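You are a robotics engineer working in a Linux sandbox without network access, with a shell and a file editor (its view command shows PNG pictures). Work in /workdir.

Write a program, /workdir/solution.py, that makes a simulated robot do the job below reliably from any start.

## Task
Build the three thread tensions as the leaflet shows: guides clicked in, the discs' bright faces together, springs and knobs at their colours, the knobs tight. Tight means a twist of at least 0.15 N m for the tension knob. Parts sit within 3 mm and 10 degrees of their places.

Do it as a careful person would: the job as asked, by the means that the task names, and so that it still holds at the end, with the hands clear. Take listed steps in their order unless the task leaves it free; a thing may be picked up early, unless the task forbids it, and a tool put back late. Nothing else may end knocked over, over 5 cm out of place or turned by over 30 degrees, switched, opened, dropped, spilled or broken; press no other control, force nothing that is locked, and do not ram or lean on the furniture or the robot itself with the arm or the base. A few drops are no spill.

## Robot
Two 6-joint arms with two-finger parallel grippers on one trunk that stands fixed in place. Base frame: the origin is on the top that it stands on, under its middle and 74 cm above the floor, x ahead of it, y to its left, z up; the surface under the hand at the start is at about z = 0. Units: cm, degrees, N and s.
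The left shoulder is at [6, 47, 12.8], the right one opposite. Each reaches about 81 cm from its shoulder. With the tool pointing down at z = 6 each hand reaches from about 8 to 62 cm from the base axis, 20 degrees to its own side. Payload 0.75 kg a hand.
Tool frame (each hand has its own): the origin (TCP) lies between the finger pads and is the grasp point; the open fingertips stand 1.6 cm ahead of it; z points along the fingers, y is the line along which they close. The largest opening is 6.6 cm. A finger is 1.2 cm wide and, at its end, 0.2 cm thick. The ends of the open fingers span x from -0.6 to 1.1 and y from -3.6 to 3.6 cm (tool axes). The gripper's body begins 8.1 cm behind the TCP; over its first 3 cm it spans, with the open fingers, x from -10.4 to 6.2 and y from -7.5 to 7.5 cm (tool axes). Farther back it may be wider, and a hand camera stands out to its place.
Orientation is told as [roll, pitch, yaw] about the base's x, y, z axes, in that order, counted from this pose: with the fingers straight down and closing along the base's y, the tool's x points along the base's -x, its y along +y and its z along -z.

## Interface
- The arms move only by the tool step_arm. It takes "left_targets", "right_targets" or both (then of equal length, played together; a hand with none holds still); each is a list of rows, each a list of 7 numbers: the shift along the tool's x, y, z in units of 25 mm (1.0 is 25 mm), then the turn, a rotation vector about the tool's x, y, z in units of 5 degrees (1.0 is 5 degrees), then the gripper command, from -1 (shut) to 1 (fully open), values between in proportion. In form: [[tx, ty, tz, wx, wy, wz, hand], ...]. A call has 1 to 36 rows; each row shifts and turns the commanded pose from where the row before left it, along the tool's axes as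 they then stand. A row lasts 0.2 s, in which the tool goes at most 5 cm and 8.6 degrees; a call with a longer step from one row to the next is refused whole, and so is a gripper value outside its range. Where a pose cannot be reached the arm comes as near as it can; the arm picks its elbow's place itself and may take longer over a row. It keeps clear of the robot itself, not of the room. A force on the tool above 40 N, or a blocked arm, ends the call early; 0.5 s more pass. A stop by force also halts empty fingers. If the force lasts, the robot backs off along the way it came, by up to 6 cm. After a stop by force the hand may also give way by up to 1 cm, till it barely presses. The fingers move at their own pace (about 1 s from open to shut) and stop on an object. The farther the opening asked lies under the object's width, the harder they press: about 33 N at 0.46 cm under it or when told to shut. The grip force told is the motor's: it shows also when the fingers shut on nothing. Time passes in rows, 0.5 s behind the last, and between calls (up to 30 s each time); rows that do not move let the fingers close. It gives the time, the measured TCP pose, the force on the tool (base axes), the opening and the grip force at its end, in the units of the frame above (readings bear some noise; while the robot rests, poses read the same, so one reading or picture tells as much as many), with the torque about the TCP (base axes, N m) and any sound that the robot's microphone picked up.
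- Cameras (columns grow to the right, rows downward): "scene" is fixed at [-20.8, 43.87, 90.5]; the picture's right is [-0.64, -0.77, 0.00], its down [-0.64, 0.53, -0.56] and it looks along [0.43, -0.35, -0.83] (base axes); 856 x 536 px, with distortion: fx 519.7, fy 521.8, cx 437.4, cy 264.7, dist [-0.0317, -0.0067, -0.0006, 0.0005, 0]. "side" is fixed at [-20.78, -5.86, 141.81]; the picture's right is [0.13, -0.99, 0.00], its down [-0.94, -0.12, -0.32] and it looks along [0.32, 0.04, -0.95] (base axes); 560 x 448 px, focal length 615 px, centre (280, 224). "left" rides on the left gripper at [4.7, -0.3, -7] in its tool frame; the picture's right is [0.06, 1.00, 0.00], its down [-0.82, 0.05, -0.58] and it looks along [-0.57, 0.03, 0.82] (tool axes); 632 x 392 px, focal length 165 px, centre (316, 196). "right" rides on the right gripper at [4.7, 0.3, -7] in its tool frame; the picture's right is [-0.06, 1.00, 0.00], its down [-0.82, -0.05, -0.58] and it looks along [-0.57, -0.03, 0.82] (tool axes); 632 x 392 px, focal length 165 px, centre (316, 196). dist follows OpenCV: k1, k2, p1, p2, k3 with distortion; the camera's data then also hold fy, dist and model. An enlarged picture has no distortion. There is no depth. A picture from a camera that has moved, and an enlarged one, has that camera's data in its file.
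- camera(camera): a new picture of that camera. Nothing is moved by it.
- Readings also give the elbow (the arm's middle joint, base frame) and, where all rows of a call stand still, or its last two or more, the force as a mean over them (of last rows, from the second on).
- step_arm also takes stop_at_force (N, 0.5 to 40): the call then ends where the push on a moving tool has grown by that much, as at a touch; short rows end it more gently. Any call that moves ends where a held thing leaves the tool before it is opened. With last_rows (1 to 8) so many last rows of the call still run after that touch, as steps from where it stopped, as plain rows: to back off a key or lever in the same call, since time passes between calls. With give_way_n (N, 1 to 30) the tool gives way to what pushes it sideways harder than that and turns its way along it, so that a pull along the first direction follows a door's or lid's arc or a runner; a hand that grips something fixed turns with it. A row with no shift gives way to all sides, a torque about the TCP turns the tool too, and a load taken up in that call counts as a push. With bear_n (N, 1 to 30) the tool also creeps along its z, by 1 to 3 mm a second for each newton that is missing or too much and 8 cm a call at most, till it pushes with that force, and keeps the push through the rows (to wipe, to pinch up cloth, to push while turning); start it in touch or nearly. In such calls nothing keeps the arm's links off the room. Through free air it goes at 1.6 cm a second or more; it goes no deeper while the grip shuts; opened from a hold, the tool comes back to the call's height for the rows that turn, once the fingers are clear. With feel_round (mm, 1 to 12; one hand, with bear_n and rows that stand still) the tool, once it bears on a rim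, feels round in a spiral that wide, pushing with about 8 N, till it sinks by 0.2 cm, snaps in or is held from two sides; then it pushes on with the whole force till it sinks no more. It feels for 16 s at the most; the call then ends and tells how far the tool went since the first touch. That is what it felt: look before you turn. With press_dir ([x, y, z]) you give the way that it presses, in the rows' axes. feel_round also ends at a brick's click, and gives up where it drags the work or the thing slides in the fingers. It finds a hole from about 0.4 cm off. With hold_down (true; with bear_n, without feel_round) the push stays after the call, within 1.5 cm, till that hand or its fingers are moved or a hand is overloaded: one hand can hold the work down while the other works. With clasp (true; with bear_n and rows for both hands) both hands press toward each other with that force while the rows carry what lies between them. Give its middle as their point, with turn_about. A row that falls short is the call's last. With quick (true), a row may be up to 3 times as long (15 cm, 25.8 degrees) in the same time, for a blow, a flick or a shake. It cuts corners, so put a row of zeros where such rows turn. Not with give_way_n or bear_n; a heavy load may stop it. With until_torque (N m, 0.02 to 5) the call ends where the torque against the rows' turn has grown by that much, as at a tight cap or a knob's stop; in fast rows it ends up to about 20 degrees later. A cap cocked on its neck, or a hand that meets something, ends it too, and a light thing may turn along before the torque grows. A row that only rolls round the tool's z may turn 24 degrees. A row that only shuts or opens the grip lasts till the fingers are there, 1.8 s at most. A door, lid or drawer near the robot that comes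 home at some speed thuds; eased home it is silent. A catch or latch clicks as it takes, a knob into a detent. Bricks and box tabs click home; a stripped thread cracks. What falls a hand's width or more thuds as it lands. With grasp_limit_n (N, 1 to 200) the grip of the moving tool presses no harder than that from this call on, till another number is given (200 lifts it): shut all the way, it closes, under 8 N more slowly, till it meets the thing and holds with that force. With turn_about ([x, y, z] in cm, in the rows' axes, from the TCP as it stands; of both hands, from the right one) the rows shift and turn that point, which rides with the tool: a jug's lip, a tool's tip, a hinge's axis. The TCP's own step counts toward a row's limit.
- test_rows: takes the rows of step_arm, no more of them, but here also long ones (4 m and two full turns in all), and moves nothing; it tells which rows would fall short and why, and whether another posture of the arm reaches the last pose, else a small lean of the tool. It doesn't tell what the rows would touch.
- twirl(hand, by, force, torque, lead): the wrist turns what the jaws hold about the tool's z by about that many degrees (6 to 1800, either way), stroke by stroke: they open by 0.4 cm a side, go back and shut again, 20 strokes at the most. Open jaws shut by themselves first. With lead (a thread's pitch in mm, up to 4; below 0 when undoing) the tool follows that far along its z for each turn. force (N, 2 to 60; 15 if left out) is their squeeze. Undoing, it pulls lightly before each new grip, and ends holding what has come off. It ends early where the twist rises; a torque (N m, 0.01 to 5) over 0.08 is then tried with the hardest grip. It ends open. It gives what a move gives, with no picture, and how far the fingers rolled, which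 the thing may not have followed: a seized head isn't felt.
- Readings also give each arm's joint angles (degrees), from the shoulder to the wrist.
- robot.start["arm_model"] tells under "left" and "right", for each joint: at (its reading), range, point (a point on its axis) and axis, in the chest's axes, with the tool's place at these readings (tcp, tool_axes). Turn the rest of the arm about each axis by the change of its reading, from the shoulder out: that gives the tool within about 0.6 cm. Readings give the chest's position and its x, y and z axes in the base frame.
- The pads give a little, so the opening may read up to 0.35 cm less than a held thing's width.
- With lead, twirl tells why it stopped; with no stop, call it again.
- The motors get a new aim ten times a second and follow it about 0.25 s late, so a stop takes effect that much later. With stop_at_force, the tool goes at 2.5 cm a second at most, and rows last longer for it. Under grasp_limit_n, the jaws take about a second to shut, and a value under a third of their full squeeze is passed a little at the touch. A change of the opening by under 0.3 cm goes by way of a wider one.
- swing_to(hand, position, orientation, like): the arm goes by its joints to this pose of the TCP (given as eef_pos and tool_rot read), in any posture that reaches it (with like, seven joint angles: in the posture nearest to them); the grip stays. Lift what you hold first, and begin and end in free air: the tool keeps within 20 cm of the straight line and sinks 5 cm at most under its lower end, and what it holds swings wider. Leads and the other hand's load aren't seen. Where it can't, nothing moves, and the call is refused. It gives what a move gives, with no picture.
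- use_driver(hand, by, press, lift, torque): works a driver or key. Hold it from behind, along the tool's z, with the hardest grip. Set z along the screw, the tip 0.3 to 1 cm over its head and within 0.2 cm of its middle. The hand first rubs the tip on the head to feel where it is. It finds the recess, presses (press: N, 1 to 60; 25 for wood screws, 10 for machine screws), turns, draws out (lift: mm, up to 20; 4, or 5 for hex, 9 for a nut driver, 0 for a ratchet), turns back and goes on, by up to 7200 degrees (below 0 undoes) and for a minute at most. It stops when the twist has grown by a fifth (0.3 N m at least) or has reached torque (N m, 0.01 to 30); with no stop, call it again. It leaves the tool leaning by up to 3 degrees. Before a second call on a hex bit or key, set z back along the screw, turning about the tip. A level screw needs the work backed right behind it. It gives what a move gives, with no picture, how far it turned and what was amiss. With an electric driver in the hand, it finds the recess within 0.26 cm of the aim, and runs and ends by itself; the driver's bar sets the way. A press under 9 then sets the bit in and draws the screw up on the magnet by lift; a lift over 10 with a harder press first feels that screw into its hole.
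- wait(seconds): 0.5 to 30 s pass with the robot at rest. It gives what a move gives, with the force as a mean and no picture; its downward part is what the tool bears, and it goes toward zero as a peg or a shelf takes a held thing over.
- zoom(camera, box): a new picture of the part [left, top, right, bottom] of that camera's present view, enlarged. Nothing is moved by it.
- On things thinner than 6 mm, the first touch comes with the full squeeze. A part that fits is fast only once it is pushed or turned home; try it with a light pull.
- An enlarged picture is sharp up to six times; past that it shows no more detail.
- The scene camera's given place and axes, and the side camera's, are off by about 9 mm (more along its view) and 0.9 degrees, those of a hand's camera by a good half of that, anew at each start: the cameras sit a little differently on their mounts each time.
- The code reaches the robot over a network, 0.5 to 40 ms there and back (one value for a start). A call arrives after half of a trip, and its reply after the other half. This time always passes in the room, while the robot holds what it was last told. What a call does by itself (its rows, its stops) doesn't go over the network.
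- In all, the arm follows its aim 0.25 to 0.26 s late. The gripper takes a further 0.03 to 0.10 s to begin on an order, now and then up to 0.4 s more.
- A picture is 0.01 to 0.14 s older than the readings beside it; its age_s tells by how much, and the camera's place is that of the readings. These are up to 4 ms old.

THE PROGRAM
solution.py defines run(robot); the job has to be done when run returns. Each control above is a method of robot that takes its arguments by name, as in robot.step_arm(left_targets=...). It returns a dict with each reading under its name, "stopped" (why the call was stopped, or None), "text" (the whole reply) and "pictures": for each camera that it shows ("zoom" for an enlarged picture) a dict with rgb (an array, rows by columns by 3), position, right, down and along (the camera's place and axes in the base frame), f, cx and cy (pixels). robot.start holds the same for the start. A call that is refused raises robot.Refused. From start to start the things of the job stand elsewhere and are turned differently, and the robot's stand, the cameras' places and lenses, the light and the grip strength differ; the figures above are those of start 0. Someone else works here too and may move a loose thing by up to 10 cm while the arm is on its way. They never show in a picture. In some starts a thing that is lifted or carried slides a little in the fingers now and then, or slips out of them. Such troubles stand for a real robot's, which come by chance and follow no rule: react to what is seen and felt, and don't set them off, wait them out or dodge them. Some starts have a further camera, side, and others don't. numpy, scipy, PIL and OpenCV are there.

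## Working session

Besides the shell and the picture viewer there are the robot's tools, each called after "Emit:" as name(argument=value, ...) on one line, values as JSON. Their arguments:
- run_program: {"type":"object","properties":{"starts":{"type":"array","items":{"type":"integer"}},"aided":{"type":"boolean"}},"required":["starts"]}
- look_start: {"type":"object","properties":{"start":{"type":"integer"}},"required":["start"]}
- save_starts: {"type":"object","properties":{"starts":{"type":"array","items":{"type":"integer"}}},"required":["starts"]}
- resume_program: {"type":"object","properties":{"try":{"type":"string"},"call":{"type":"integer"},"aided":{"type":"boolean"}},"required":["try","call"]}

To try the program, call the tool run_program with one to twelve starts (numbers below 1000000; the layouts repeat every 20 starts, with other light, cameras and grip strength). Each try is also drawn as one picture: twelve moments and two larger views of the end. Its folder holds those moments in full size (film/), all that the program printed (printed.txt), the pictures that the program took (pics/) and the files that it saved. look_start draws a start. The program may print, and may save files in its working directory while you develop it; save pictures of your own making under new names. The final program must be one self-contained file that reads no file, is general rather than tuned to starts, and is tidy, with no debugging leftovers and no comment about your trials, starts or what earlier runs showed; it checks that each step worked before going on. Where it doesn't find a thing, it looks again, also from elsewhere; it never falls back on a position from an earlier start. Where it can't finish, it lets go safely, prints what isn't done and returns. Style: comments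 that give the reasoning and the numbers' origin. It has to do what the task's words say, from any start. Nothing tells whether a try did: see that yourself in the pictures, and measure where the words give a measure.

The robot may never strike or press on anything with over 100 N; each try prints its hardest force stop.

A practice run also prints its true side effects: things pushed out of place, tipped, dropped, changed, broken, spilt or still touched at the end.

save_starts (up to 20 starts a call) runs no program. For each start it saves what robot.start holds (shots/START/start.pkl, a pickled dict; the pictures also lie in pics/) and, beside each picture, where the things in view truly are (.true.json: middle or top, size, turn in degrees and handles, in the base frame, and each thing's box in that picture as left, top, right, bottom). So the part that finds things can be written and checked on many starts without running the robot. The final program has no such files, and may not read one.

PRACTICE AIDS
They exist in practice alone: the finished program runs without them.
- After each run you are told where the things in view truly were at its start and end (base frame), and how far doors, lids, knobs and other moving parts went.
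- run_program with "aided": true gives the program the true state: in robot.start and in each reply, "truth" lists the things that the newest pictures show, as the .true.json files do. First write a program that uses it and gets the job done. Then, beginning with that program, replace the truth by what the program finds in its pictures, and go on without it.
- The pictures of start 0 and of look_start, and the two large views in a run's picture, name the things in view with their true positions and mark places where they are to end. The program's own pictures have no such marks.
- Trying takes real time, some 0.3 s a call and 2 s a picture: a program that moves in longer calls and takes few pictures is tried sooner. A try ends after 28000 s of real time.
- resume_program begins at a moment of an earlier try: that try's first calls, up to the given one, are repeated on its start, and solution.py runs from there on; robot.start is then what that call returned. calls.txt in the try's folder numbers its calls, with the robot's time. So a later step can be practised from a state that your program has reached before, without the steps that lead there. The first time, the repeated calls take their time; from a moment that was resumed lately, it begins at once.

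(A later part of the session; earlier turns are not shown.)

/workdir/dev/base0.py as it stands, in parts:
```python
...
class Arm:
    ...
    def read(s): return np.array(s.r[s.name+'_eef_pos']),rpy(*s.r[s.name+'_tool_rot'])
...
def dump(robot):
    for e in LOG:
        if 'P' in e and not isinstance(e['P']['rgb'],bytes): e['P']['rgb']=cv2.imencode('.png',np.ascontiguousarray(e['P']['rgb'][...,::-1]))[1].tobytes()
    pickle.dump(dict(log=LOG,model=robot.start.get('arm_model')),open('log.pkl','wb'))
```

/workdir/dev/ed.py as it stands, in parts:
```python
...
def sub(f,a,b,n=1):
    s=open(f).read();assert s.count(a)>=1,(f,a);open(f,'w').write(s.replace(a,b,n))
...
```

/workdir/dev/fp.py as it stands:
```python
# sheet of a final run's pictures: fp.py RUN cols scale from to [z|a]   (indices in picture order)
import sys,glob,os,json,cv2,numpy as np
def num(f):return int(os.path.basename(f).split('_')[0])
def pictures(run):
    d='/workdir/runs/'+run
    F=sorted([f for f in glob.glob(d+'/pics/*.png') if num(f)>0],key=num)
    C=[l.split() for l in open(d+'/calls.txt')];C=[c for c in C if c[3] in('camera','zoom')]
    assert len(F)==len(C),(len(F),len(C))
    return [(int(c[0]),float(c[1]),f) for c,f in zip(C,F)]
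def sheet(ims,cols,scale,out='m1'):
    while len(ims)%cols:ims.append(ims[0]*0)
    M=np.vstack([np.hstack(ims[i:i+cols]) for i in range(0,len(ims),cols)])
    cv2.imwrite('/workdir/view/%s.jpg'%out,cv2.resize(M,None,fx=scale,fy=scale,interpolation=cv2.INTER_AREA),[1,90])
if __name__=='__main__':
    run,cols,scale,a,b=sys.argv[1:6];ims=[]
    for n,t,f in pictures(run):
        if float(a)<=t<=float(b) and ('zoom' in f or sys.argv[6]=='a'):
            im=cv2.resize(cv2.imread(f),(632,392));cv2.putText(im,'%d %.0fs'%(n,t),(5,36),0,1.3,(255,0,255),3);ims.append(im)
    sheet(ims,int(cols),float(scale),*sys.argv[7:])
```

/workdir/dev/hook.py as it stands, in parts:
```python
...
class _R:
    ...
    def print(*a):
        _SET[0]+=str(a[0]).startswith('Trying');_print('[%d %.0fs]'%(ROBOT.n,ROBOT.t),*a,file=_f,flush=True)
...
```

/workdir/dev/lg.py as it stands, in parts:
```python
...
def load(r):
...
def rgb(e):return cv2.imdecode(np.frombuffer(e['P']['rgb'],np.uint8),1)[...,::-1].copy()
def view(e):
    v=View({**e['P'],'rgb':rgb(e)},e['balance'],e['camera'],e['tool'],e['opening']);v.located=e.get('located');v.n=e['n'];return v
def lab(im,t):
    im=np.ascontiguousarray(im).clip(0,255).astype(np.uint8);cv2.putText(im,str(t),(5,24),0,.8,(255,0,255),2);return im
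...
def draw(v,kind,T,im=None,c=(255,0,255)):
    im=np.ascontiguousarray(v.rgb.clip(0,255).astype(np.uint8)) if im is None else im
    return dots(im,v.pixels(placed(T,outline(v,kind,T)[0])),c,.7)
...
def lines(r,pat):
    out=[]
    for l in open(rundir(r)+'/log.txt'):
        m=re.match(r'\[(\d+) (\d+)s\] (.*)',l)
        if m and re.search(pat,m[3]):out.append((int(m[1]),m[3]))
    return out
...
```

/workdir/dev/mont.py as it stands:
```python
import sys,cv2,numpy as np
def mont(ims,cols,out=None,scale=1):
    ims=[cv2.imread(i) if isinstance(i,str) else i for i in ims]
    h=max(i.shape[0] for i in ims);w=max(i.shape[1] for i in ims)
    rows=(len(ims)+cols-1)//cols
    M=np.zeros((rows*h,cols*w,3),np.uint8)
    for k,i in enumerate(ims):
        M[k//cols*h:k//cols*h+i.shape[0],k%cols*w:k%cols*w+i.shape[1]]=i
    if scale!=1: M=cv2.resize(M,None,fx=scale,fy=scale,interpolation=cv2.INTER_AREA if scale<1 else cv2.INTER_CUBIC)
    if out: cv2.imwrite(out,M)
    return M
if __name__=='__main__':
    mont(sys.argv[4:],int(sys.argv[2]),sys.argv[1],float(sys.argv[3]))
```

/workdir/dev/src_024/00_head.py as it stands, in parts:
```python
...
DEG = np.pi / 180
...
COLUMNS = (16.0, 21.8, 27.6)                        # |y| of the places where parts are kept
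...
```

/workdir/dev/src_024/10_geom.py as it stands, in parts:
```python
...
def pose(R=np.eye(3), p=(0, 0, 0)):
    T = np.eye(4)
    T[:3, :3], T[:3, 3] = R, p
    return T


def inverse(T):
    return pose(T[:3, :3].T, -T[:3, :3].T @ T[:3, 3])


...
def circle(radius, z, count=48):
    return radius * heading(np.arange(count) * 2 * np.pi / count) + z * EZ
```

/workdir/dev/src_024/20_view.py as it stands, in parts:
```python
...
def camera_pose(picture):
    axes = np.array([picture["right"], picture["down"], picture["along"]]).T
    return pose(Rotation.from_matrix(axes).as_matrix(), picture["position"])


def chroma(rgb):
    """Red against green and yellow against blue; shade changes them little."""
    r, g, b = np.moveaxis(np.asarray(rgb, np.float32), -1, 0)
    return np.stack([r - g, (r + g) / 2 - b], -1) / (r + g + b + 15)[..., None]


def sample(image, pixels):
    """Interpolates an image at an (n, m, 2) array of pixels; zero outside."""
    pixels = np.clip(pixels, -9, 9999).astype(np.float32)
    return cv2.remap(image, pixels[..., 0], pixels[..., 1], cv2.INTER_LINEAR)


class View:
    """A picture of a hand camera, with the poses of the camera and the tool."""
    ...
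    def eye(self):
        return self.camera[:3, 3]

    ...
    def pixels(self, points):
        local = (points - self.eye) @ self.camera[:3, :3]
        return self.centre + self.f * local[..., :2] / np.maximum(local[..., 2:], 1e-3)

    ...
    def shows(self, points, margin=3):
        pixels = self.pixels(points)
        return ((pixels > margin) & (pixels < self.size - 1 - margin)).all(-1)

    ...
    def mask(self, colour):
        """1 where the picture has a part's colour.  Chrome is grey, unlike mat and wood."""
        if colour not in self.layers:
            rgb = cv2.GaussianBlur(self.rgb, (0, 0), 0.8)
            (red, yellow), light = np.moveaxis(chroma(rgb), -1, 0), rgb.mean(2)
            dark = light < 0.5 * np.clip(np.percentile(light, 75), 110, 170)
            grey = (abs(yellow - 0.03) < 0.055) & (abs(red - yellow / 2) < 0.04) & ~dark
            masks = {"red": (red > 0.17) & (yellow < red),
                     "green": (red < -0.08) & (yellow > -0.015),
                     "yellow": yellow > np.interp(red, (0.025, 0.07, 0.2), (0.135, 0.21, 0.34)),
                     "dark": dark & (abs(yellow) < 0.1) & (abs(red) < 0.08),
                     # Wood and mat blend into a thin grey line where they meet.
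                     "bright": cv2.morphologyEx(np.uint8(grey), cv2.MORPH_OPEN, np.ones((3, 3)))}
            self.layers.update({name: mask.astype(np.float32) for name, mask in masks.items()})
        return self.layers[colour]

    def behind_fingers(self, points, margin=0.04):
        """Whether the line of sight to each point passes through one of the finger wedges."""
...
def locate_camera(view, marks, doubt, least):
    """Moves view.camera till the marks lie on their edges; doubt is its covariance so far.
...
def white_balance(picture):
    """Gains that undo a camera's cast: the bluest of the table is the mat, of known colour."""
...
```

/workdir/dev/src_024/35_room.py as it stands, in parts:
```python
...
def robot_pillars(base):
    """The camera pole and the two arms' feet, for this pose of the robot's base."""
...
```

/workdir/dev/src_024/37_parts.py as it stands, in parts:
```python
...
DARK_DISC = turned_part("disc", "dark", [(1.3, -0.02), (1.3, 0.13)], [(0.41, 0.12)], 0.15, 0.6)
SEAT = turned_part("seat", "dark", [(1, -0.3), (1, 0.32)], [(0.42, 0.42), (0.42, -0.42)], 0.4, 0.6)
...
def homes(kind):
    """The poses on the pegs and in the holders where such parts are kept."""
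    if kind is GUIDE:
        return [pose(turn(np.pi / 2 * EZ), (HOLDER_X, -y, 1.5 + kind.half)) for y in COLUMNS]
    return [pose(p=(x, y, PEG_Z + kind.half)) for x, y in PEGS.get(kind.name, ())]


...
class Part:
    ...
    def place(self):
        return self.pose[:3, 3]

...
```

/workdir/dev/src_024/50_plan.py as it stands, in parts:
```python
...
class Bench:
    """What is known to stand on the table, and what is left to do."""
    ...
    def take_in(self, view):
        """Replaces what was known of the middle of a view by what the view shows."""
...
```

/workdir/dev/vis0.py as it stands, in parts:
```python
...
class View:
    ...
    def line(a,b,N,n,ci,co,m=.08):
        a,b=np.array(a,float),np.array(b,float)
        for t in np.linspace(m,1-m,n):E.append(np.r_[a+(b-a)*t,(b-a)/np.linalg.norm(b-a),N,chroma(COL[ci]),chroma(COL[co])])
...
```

View /workdir/view/m1.jpg

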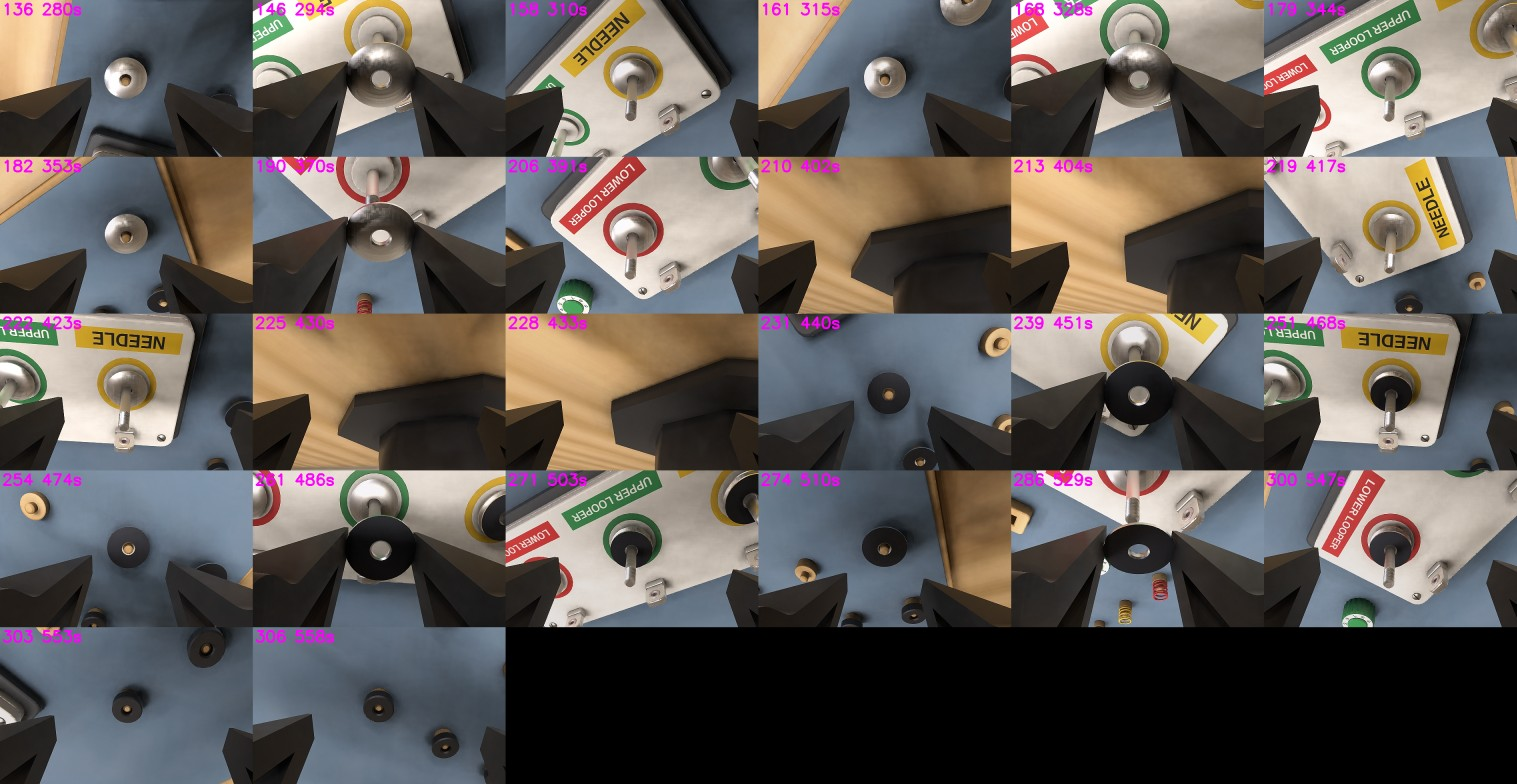

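View /workdir/view/m2.jpg

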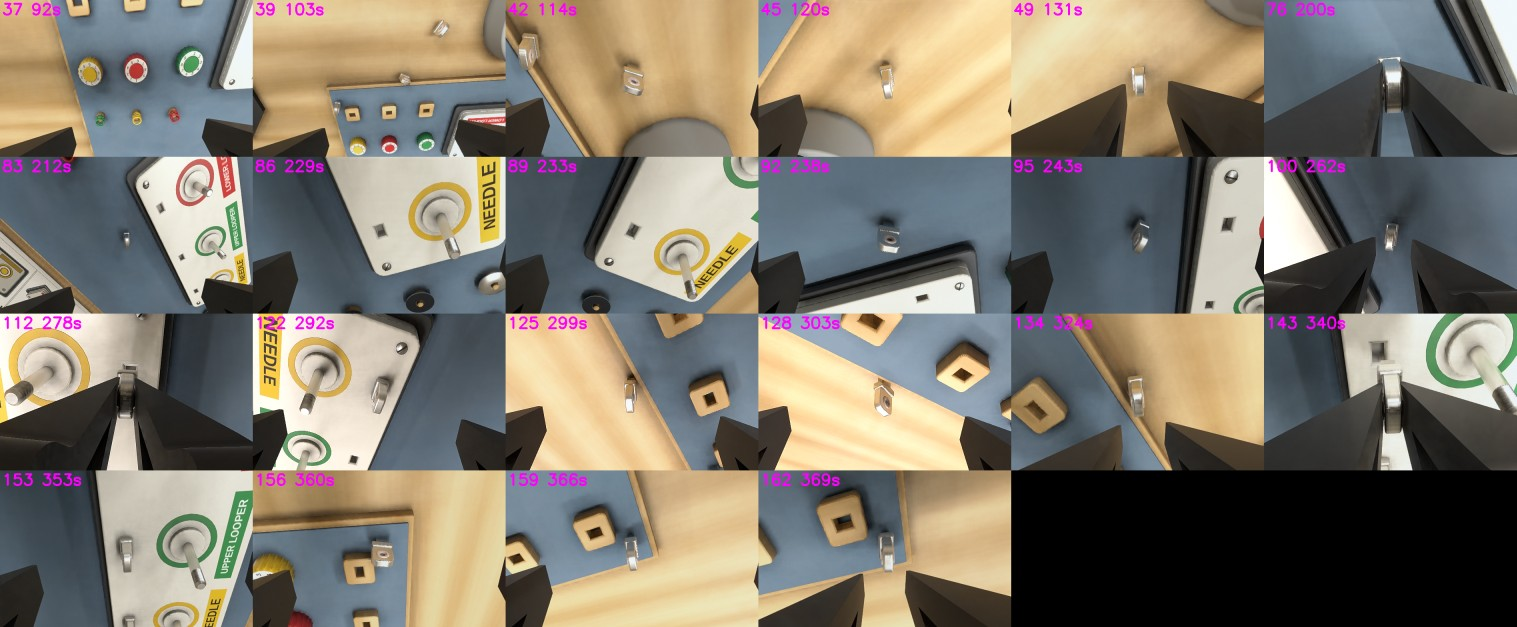

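```bash
cd /workdir && python3 dev/fp.py 024_start213 3 0.8 132 202 a m1; sed -n 46,80p runs/024_start213/calls.txt | tr '\n' ';'; python3 dev/fp.py 024_start216 6 0.4 75 400 z m2
```

```text
46 128.4 s step_arm;47 130.8 s step_arm;48 130.8 s camera;49 130.8 s zoom;50 132.3 s step_arm;51 133.4 s step_arm;52 135.4 s step_arm;53 136.3 s step_arm;54 138.5 s step_arm;55 146.9 s step_arm;56 147.6 s step_arm;57 147.6 s camera;58 155.5 s step_arm;59 157.2 s step_arm;60 157.2 s camera;61 165.1 s step_arm;62 166.8 s step_arm;63 166.8 s camera;64 174.7 s step_arm;65 176.4 s step_arm;66 176.4 s camera;67 184.3 s step_arm;68 186.0 s step_arm;69 186.0 s camera;70 193.9 s step_arm;71 195.6 s step_arm;72 195.6 s camera;73 196.8 s step_arm;74 200.4 s step_arm;75 200.4 s camera;76 200.5 s zoom;77 202.2 s step_arm;78 203.3 s step_arm;79 204.9 s step_arm;80 205.8 s step_arm;
```

View /workdir/view/m1.jpg

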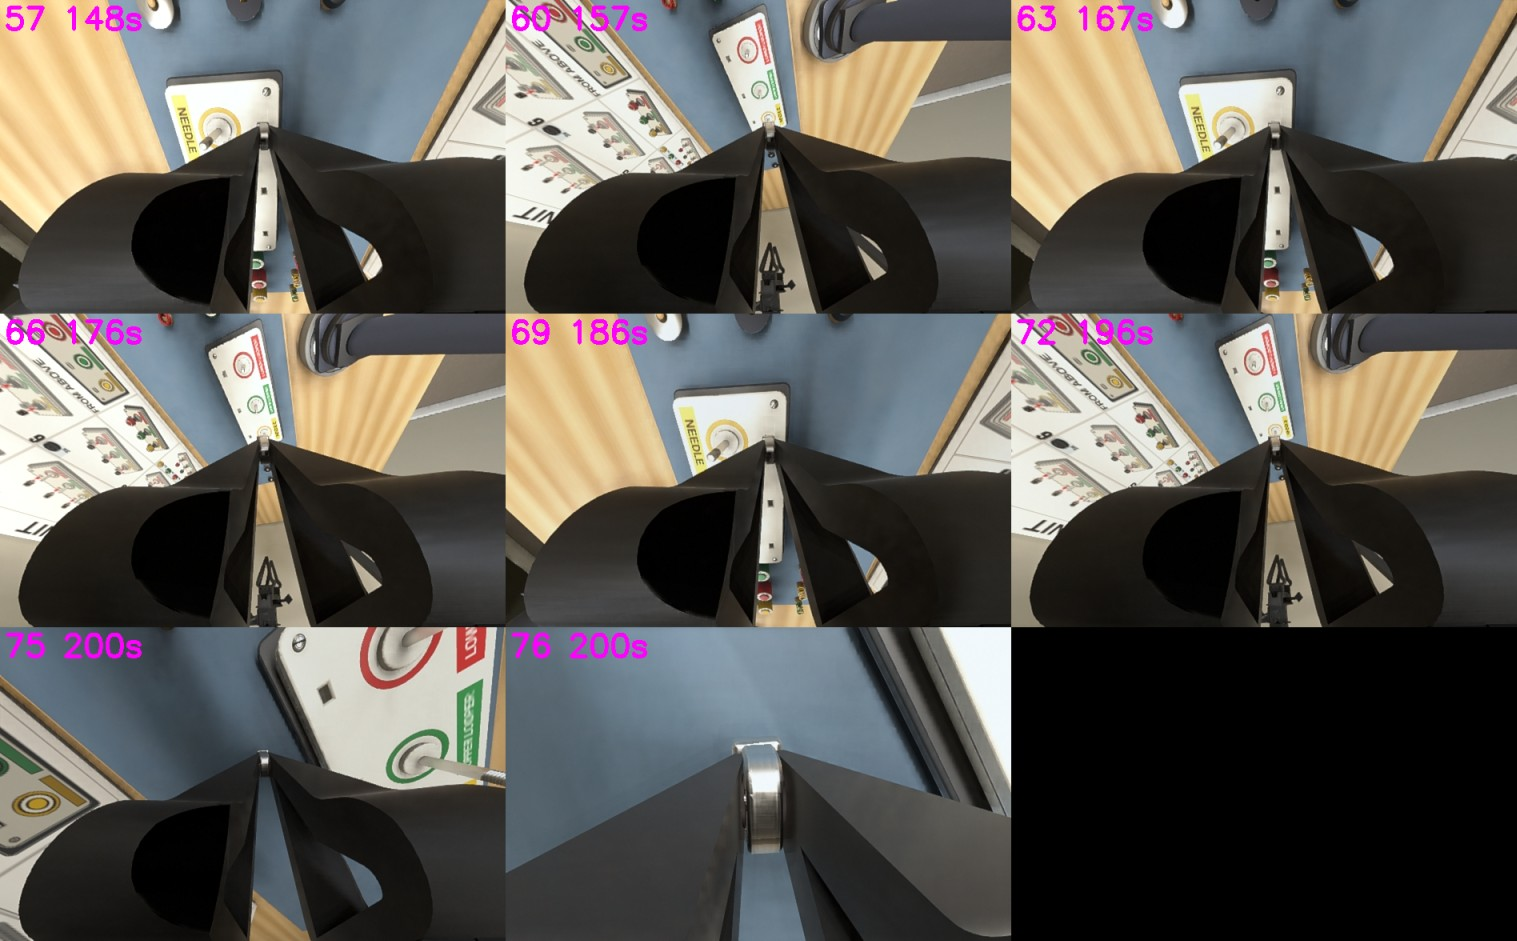

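View /workdir/view/m2.jpg

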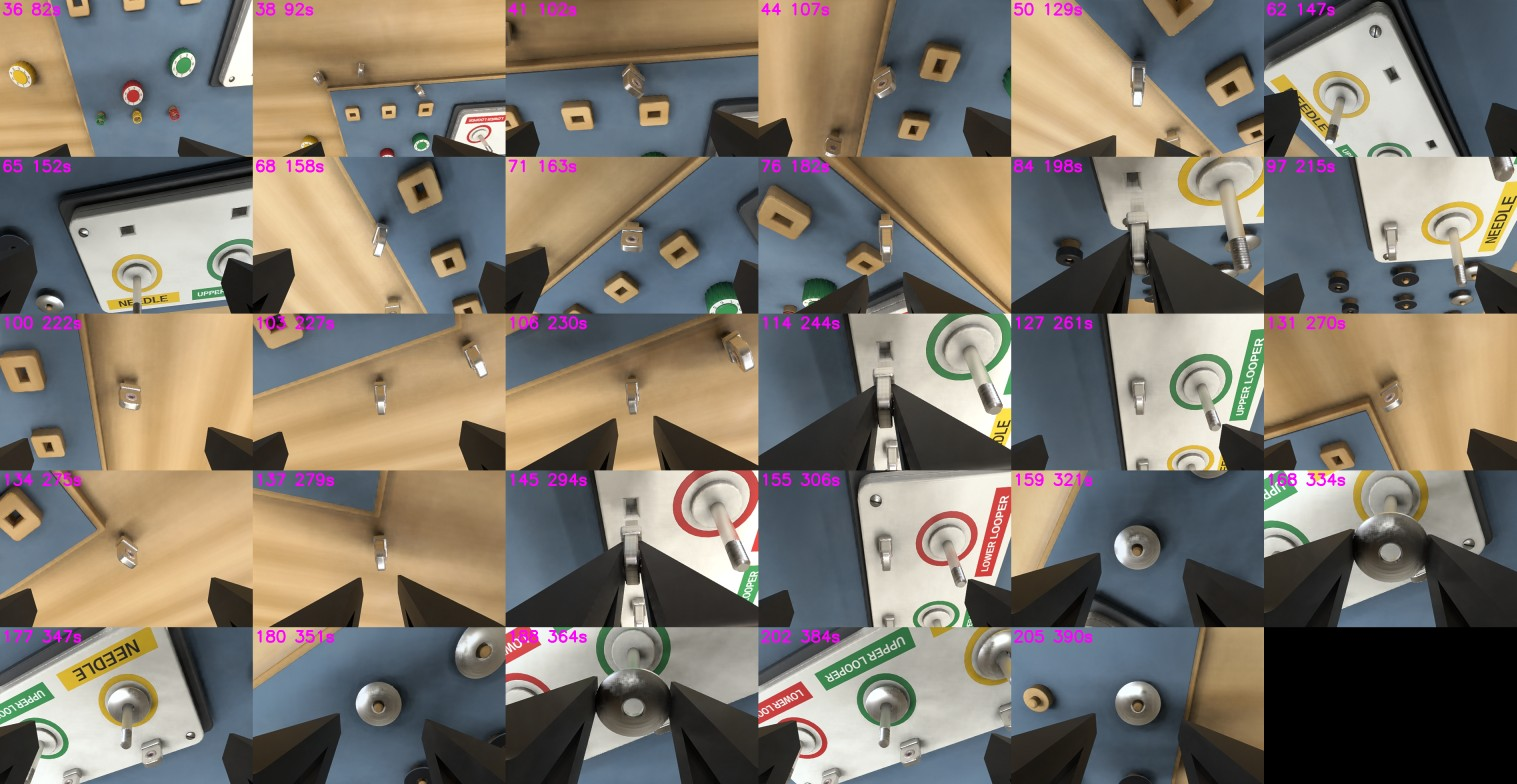

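```bash
cd /workdir && sed -n 44,84p runs/024_start216/calls.txt | tr '\n' ';'; python3 dev/fp.py 024_start209 6 0.4 780 1150 z m1; python3 dev/fp.py 024_start201 8 0.3 270 1600 z m2
```

```text
44 106.8 s zoom;45 115.2 s step_arm;46 118.0 s step_arm;47 125.8 s step_arm;48 129.0 s step_arm;49 129.0 s camera;50 129.0 s zoom;51 130.6 s step_arm;52 132.6 s step_arm;53 133.7 s step_arm;54 134.8 s step_arm;55 136.0 s step_arm;56 137.1 s step_arm;57 138.0 s step_arm;58 139.3 s step_arm;59 141.3 s step_arm;60 146.8 s step_arm;61 146.8 s camera;62 146.8 s zoom;63 151.7 s step_arm;64 151.7 s camera;65 151.8 s zoom;66 157.9 s step_arm;67 157.9 s camera;68 157.9 s zoom;69 163.2 s step_arm;70 163.2 s camera;71 163.2 s zoom;72 171.6 s step_arm;73 174.3 s step_arm;74 182.1 s step_arm;75 182.1 s camera;76 182.2 s zoom;77 183.3 s step_arm;78 185.3 s step_arm;79 186.4 s step_arm;80 188.5 s step_arm;81 196.4 s step_arm;82 197.5 s step_arm;83 197.5 s camera;84 197.6 s zoom;
```

View /workdir/view/m1.jpg

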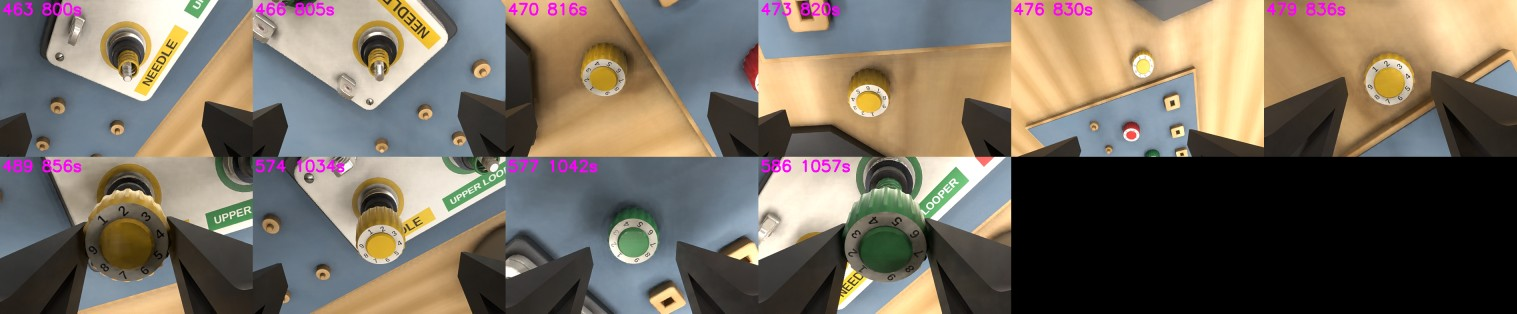

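View /workdir/view/m2.jpg

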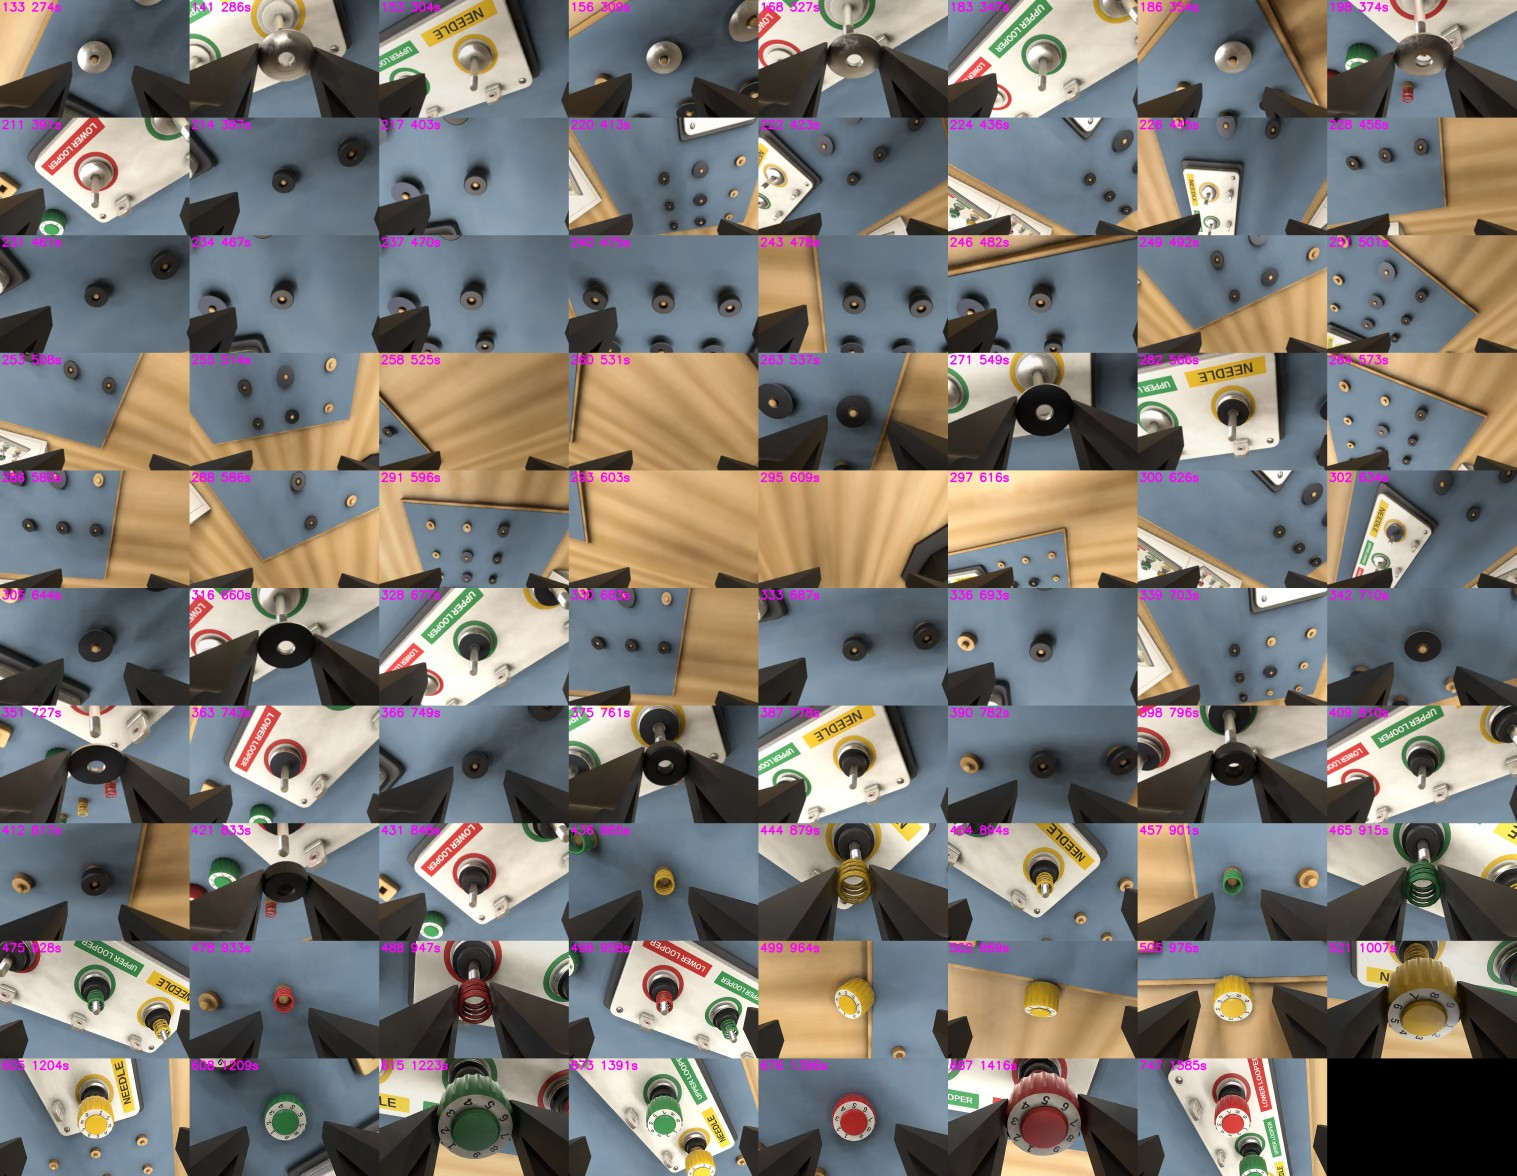

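```bash
cd /workdir && python3 dev/fp.py 024_start201 3 0.8 20 60 z m1; python3 dev/fp.py 024_start201 3 0.8 405 515 z m2; cat dev/t_col.py | head -40
```

```text
from lg import *
def med(v,p):
    p=np.array(p,float);p=p[v.shows(p)&~v.behind_fingers(p,.3)];return np.median(sample(v.rgb,v.pixels(p)[None])[0],0)
for r in sorted(glob.glob('/workdir/runs/0[01][079]_*')):
    L=load(os.path.basename(r))
    for side in('left','right'):
        E=[e for e in L.values() if e.get('located') and e['side']==side]
        if not E:continue
        v=view(E[1]);v0=view(E[0])
        mat=med(v,[(x,y,1.3) for x in(-6.8,7,8) for y in range(-14,15)]);wood=med(v0,[(x,y,0) for x in range(-12,10) for y in range(-40,41) if x<-9 or abs(y)>33])
        wh=med(v,[(x,y,4) for x in(2.6,4.7) for y in range(-9,10)])
        C=[med(v,[(x,y+d,4) for x in(-3.35,-2.45) for d in np.linspace(-2.8,2.8,20)]) for y in(-7,0,7)]
        g=np.array(RGB['mat'])/mat;g/=g.prod()**(1/3)
        print(r[-7:],side[0],mat.round(),wh.round(),g,'wood',chroma(wood*g),'white',chroma(wh*g),*[chroma(c*g) for c in C])
```

View /workdir/view/m1.jpg

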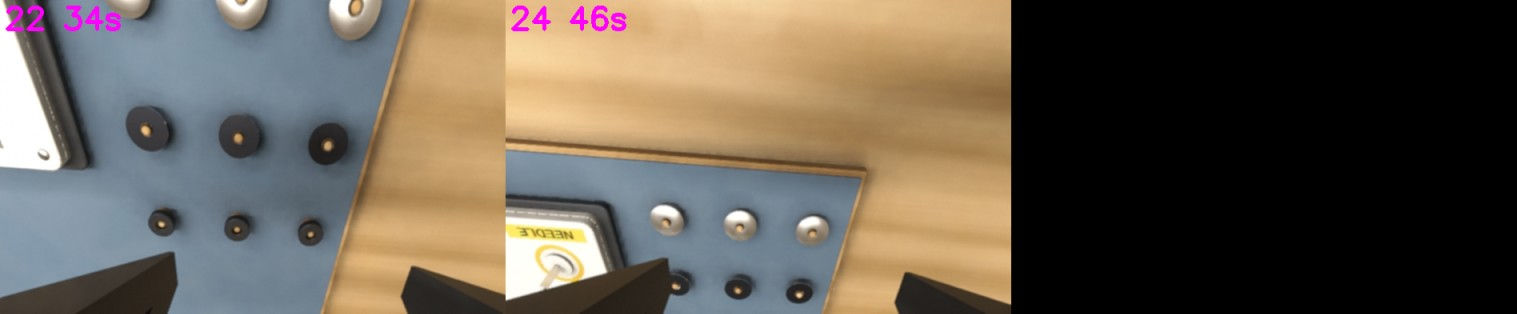

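```bash
cd /workdir && cat > dev/fv.py <<'EOF'
# views of a final (unhooked) run, located by the board
from lg import *
import json
from fp import pictures
def fviews(run,origin,t0,t1,bal_n=0):
    out=[];P=pictures(run)
    def pic(f):return {**json.load(open(f[:-4]+'.json')),'rgb':cv2.imread(f)[...,::-1].copy()}
    wide=[f for n,t,f in P if 'left' in f]
    bal=white_balance(pic(wide[0]));B=pose(p=(-origin[0],-origin[1],0));corr=np.eye(4)
    for n,t,f in P:
        if t>t1:break
        if 60<t<265:continue
        p=pic(f);told=B@camera_pose(p);v=View(p,bal,told@corr,np.eye(4),6.6)
        ok=None
        for s in (.5,1,2.5):
            ok=locate_camera(v,board_marks,np.diag(np.repeat([s*.6,s*DEG],3))**2,30)
            if ok is not None:break
        if ok is not None and 'zoom' not in f:corr=inverse(told)@v.camera
        mount=pose(Rotation.from_matrix(np.array([[.06,1,0],[-.82,.05,-.58],[-.57,.03,.82]]).T).as_matrix(),(4.7,-.3,-7))
        v.tool=v.camera@inverse(mount);v.n=n;v.located=ok is not None
        if t>=t0 and abs(p['f']/165-2.5)<.2:out.append(v)
    return out
if __name__=='__main__':
    V=fviews('024_start201',(25.2,-4.5),0,720)
    pickle.dump([v.__dict__ for v in V],open('/workdir/dev/v201.pkl','wb'))
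    ims=[]
    for v in V:
        im=None
        for k in(DARK_DISC,SEAT):
            for T in homes(k):
                if v.shows(T[:3,3]):im=draw(v,k,T,im)
        if im is not None:ims.append(lab(im,'%d %s'%(v.n,v.located)))
    sheet(ims,4,.6)
EOF
cd dev && python3 fv.py
```

```text
(no output)
```

View /workdir/view/m1.jpg

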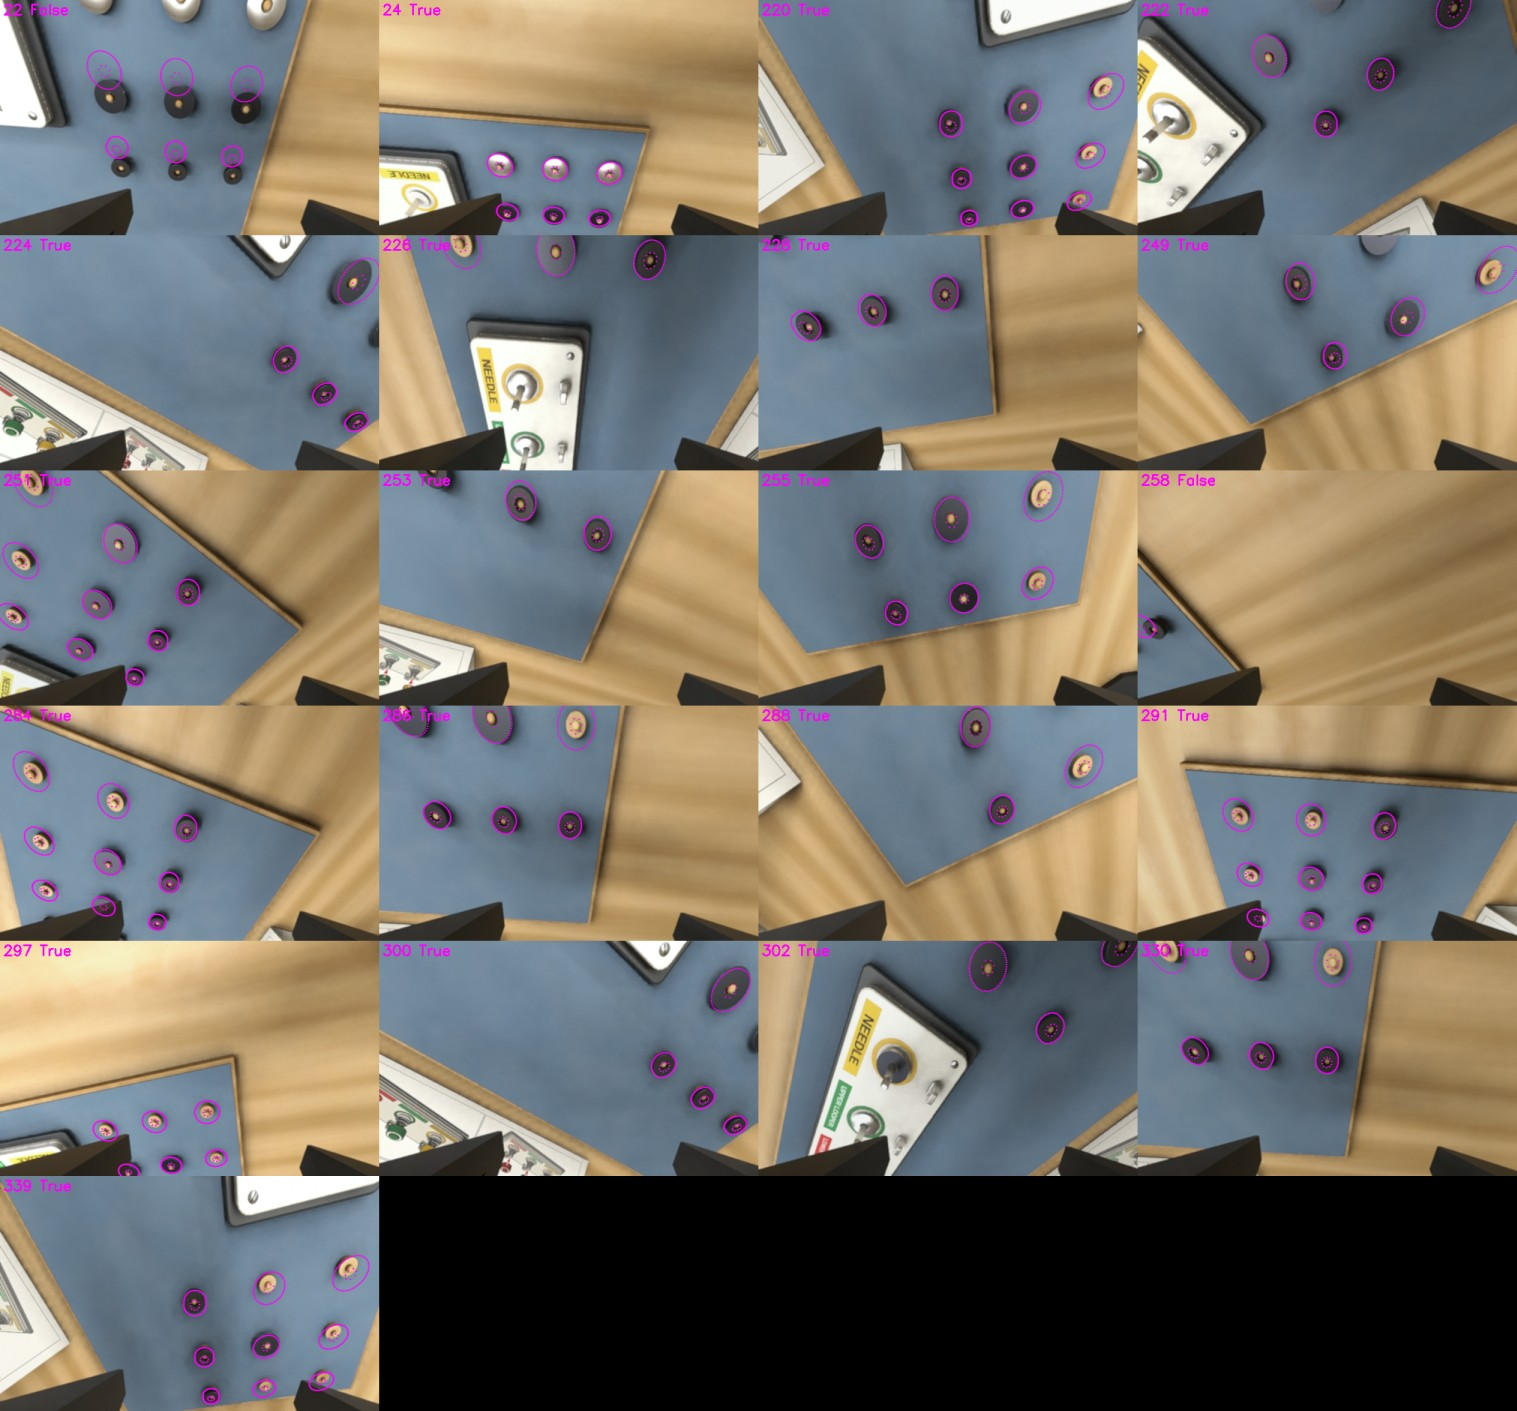

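```bash
cd /workdir/dev && cat > t_sheen.py <<'EOF'
from lg import *
from multiprocessing import Pool
def f(r):
    L=load(r);out=[]
    first=[n for n,l in lines(r,'^plan bright disc')]
    for n,e in L.items():
        if e['name']=='zoom' and abs(e['P']['f']/165-2.5)<.2 and n<(first[0] if first else 60):
            v=view(e);v.run=r;v.base=e['base'];v.side=e['side'];out.append(v.__dict__)
    return out
if __name__=='__main__':
    R=[os.path.basename(d) for d in sorted(glob.glob('/workdir/runs/02[013]_*')+glob.glob('/workdir/runs/01[89]_*'))]
    D=sum(Pool(6).map(f,R),[]);print(len(R),len(D))
    for d in D:d['rgb']=d['rgb'].astype(np.float16)
    pickle.dump(D,open('vall.pkl','wb'))
EOF
python3 t_sheen.py; cat > t_sheen2.py <<'EOF'
from lg import *
def mk(d):
    v=View.__new__(View);v.__dict__.update(d);v.rgb=v.rgb.astype(np.float32);v.layers={};return v
A=[mk(d) for d in pickle.load(open('vall.pkl','rb'))];B=[mk(d) for d in pickle.load(open('v201.pkl','rb')) if d['located'] and d['n']<260]
if __name__=='__main__':
  S={'dark':[],'bright':[],'mat':[],'seat':[]}
  for v in A+B:
    ref=np.clip(np.percentile(v.rgb.mean(2),75),110,170)
    for name,x,r,z in(('dark',2.8,.85,2.37),('bright',-3.7,.85,2.35),('mat',6,.5,1.3),('mat',-.5,.5,1.3),('mat',2.8,2,1.3),('seat',9.3,.7,2.9)):
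        for y in COLUMNS:
            p=circle(r,z,24)+(x,y,0)
            if v.shows(p).all() and not v.behind_fingers(p,.3).any():
                c=np.median(sample(v.rgb,v.pixels(p)[None])[0],0);S[name].append([*chroma(c),c.mean()/ref,v in B])
  im=np.full((700,1400,3),255,np.uint8)
  for (k,s),col in zip(S.items(),((0,0,0),(255,140,0),(0,120,255),(0,170,0))):
    s=np.array(s);print(k,len(s),np.percentile(s[:,:3],[0,2,50,98,100],axis=0).T)
    for r,y,l,b in s:
        cv2.circle(im,(int(350+r*3000),int(350-y*2200)),5 if b else 2,col,1 if b else -1)
        cv2.circle(im,(int(1050+r*3000),int(690-l*400)),5 if b else 2,col,1 if b else -1)
  for r in np.arange(-.1,.11,.02):
    for o in(350,1050):cv2.line(im,(int(o+r*3000),0),(int(o+r*3000),700),(200,200,200));cv2.putText(im,'%.2f'%r,(int(o+r*3000),12),0,.4,(0,0,0))
  for y in np.arange(-.15,.16,.05):cv2.line(im,(0,int(350-y*2200)),(680,int(350-y*2200)),(200,200,200));cv2.putText(im,'%.2f'%y,(0,int(350-y*2200)),0,.4,(0,0,0))
  for l in np.arange(0,1.7,.25):cv2.line(im,(720,int(690-l*400)),(1400,int(690-l*400)),(200,200,200));cv2.putText(im,'%.2f'%l,(710,int(690-l*400)),0,.4,(0,0,0))
  sheet([im],1,1)
EOF
python3 t_sheen2.py
```

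```text
42 175
dark 248 [[-0.01 -0.01  0.    0.02  0.03]
 [-0.04 -0.03 -0.01  0.02  0.03]
 [ 0.16  0.19  0.26  0.54  0.9 ]]
bright 131 [[-0.06 -0.05  0.02  0.02  0.03]
 [-0.08 -0.06  0.04  0.05  0.05]
 [ 0.73  0.74  0.84  1.02  1.11]]
mat 672 [[-0.06 -0.06 -0.05 -0.05 -0.04]
 [-0.08 -0.08 -0.07 -0.06 -0.06]
 [ 0.49  0.6   0.8   1.01  1.06]]
seat 140 [[-0.    0.    0.01  0.01  0.02]
 [-0.    0.    0.01  0.02  0.03]
 [ 0.25  0.29  0.38  0.54  0.56]]
```

View /workdir/view/m1.jpg

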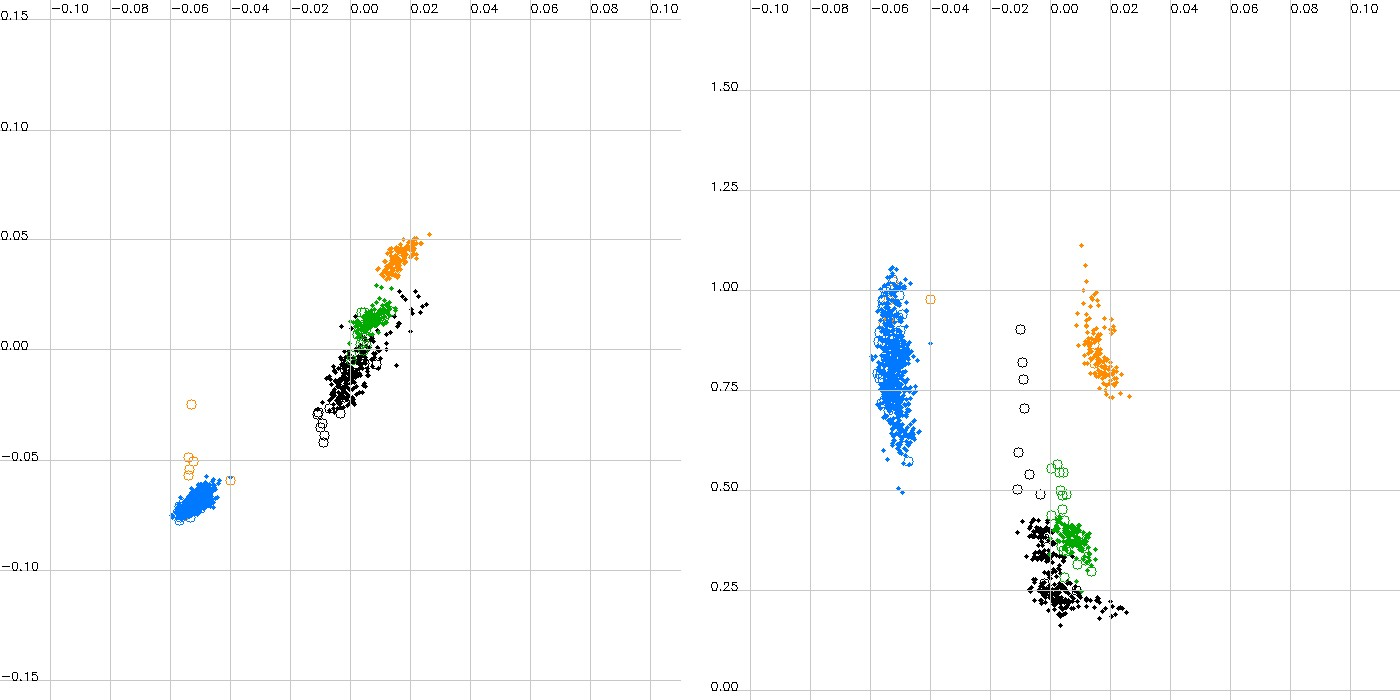

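```bash
cd /workdir/dev && cat > t_sheen3.py <<'EOF'
from t_sheen2 import *
from multiprocessing import Pool
B=[mk(d) for d in pickle.load(open('v201.pkl','rb')) if d['located']]
def f(i):
    v=(A+B)[i];b=Bench();b.robot=robot_pillars(getattr(v,'base',pose(p=(-25.2,4.5,0))));b.take_in(v)
    return (getattr(v,'run','201'),v.n),[(str(p.kind),p.place.round(1).tolist(),round(float(p.likeness),2),bool(p.at_home)) for p in b.loose]
cv2.setNumThreads(1)
R=dict(Pool(6).map(f,range(len(A+B)),1));pickle.dump(R,open(sys.argv[1],'wb'))
from collections import Counter
for sel in(0,1):print(sorted(Counter((p[0],p[3]) for k,P in R.items() if (k[0]=='201')==sel for p in P).items()))
EOF
time python3 t_sheen3.py s_old.pkl
python3 - <<'EOF'
import sys;sys.path.insert(0,'/workdir/dev')
from ed import *
print(open('/workdir/dev/ed.py').read())
sub('20_view.py','''            (red, yellow), light = np.moveaxis(chroma(rgb), -1, 0), rgb.mean(2)
            dark = light < 0.5 * np.clip(np.percentile(light, 75), 110, 170)
            grey = (abs(yellow - 0.03) < 0.055) & (abs(red - yellow / 2) < 0.04) & ~dark
''','''            (red, yellow), light = np.moveaxis(chroma(rgb), -1, 0), rgb.mean(2)
            light /= np.clip(np.percentile(light, 75), 110, 170)
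            # A dark face's sheen can be as light as the mat, but it is of a more violet blue.
            sheen = (red > -0.025) * np.interp(yellow, (-0.03, -0.015, 0.025), (0.5, 0.2, 0))
            dark = light < 0.5 + sheen
            grey = (abs(yellow - 0.03) < 0.055) & (abs(red - yellow / 2) < 0.04) & (light > 0.5)
''')
EOF
time python3 t_sheen3.py s_new.pkl
```

```text
Still running in the background as job /tmp/bash_jobs.1000/324cf233c1f0 (pid 8565).
```

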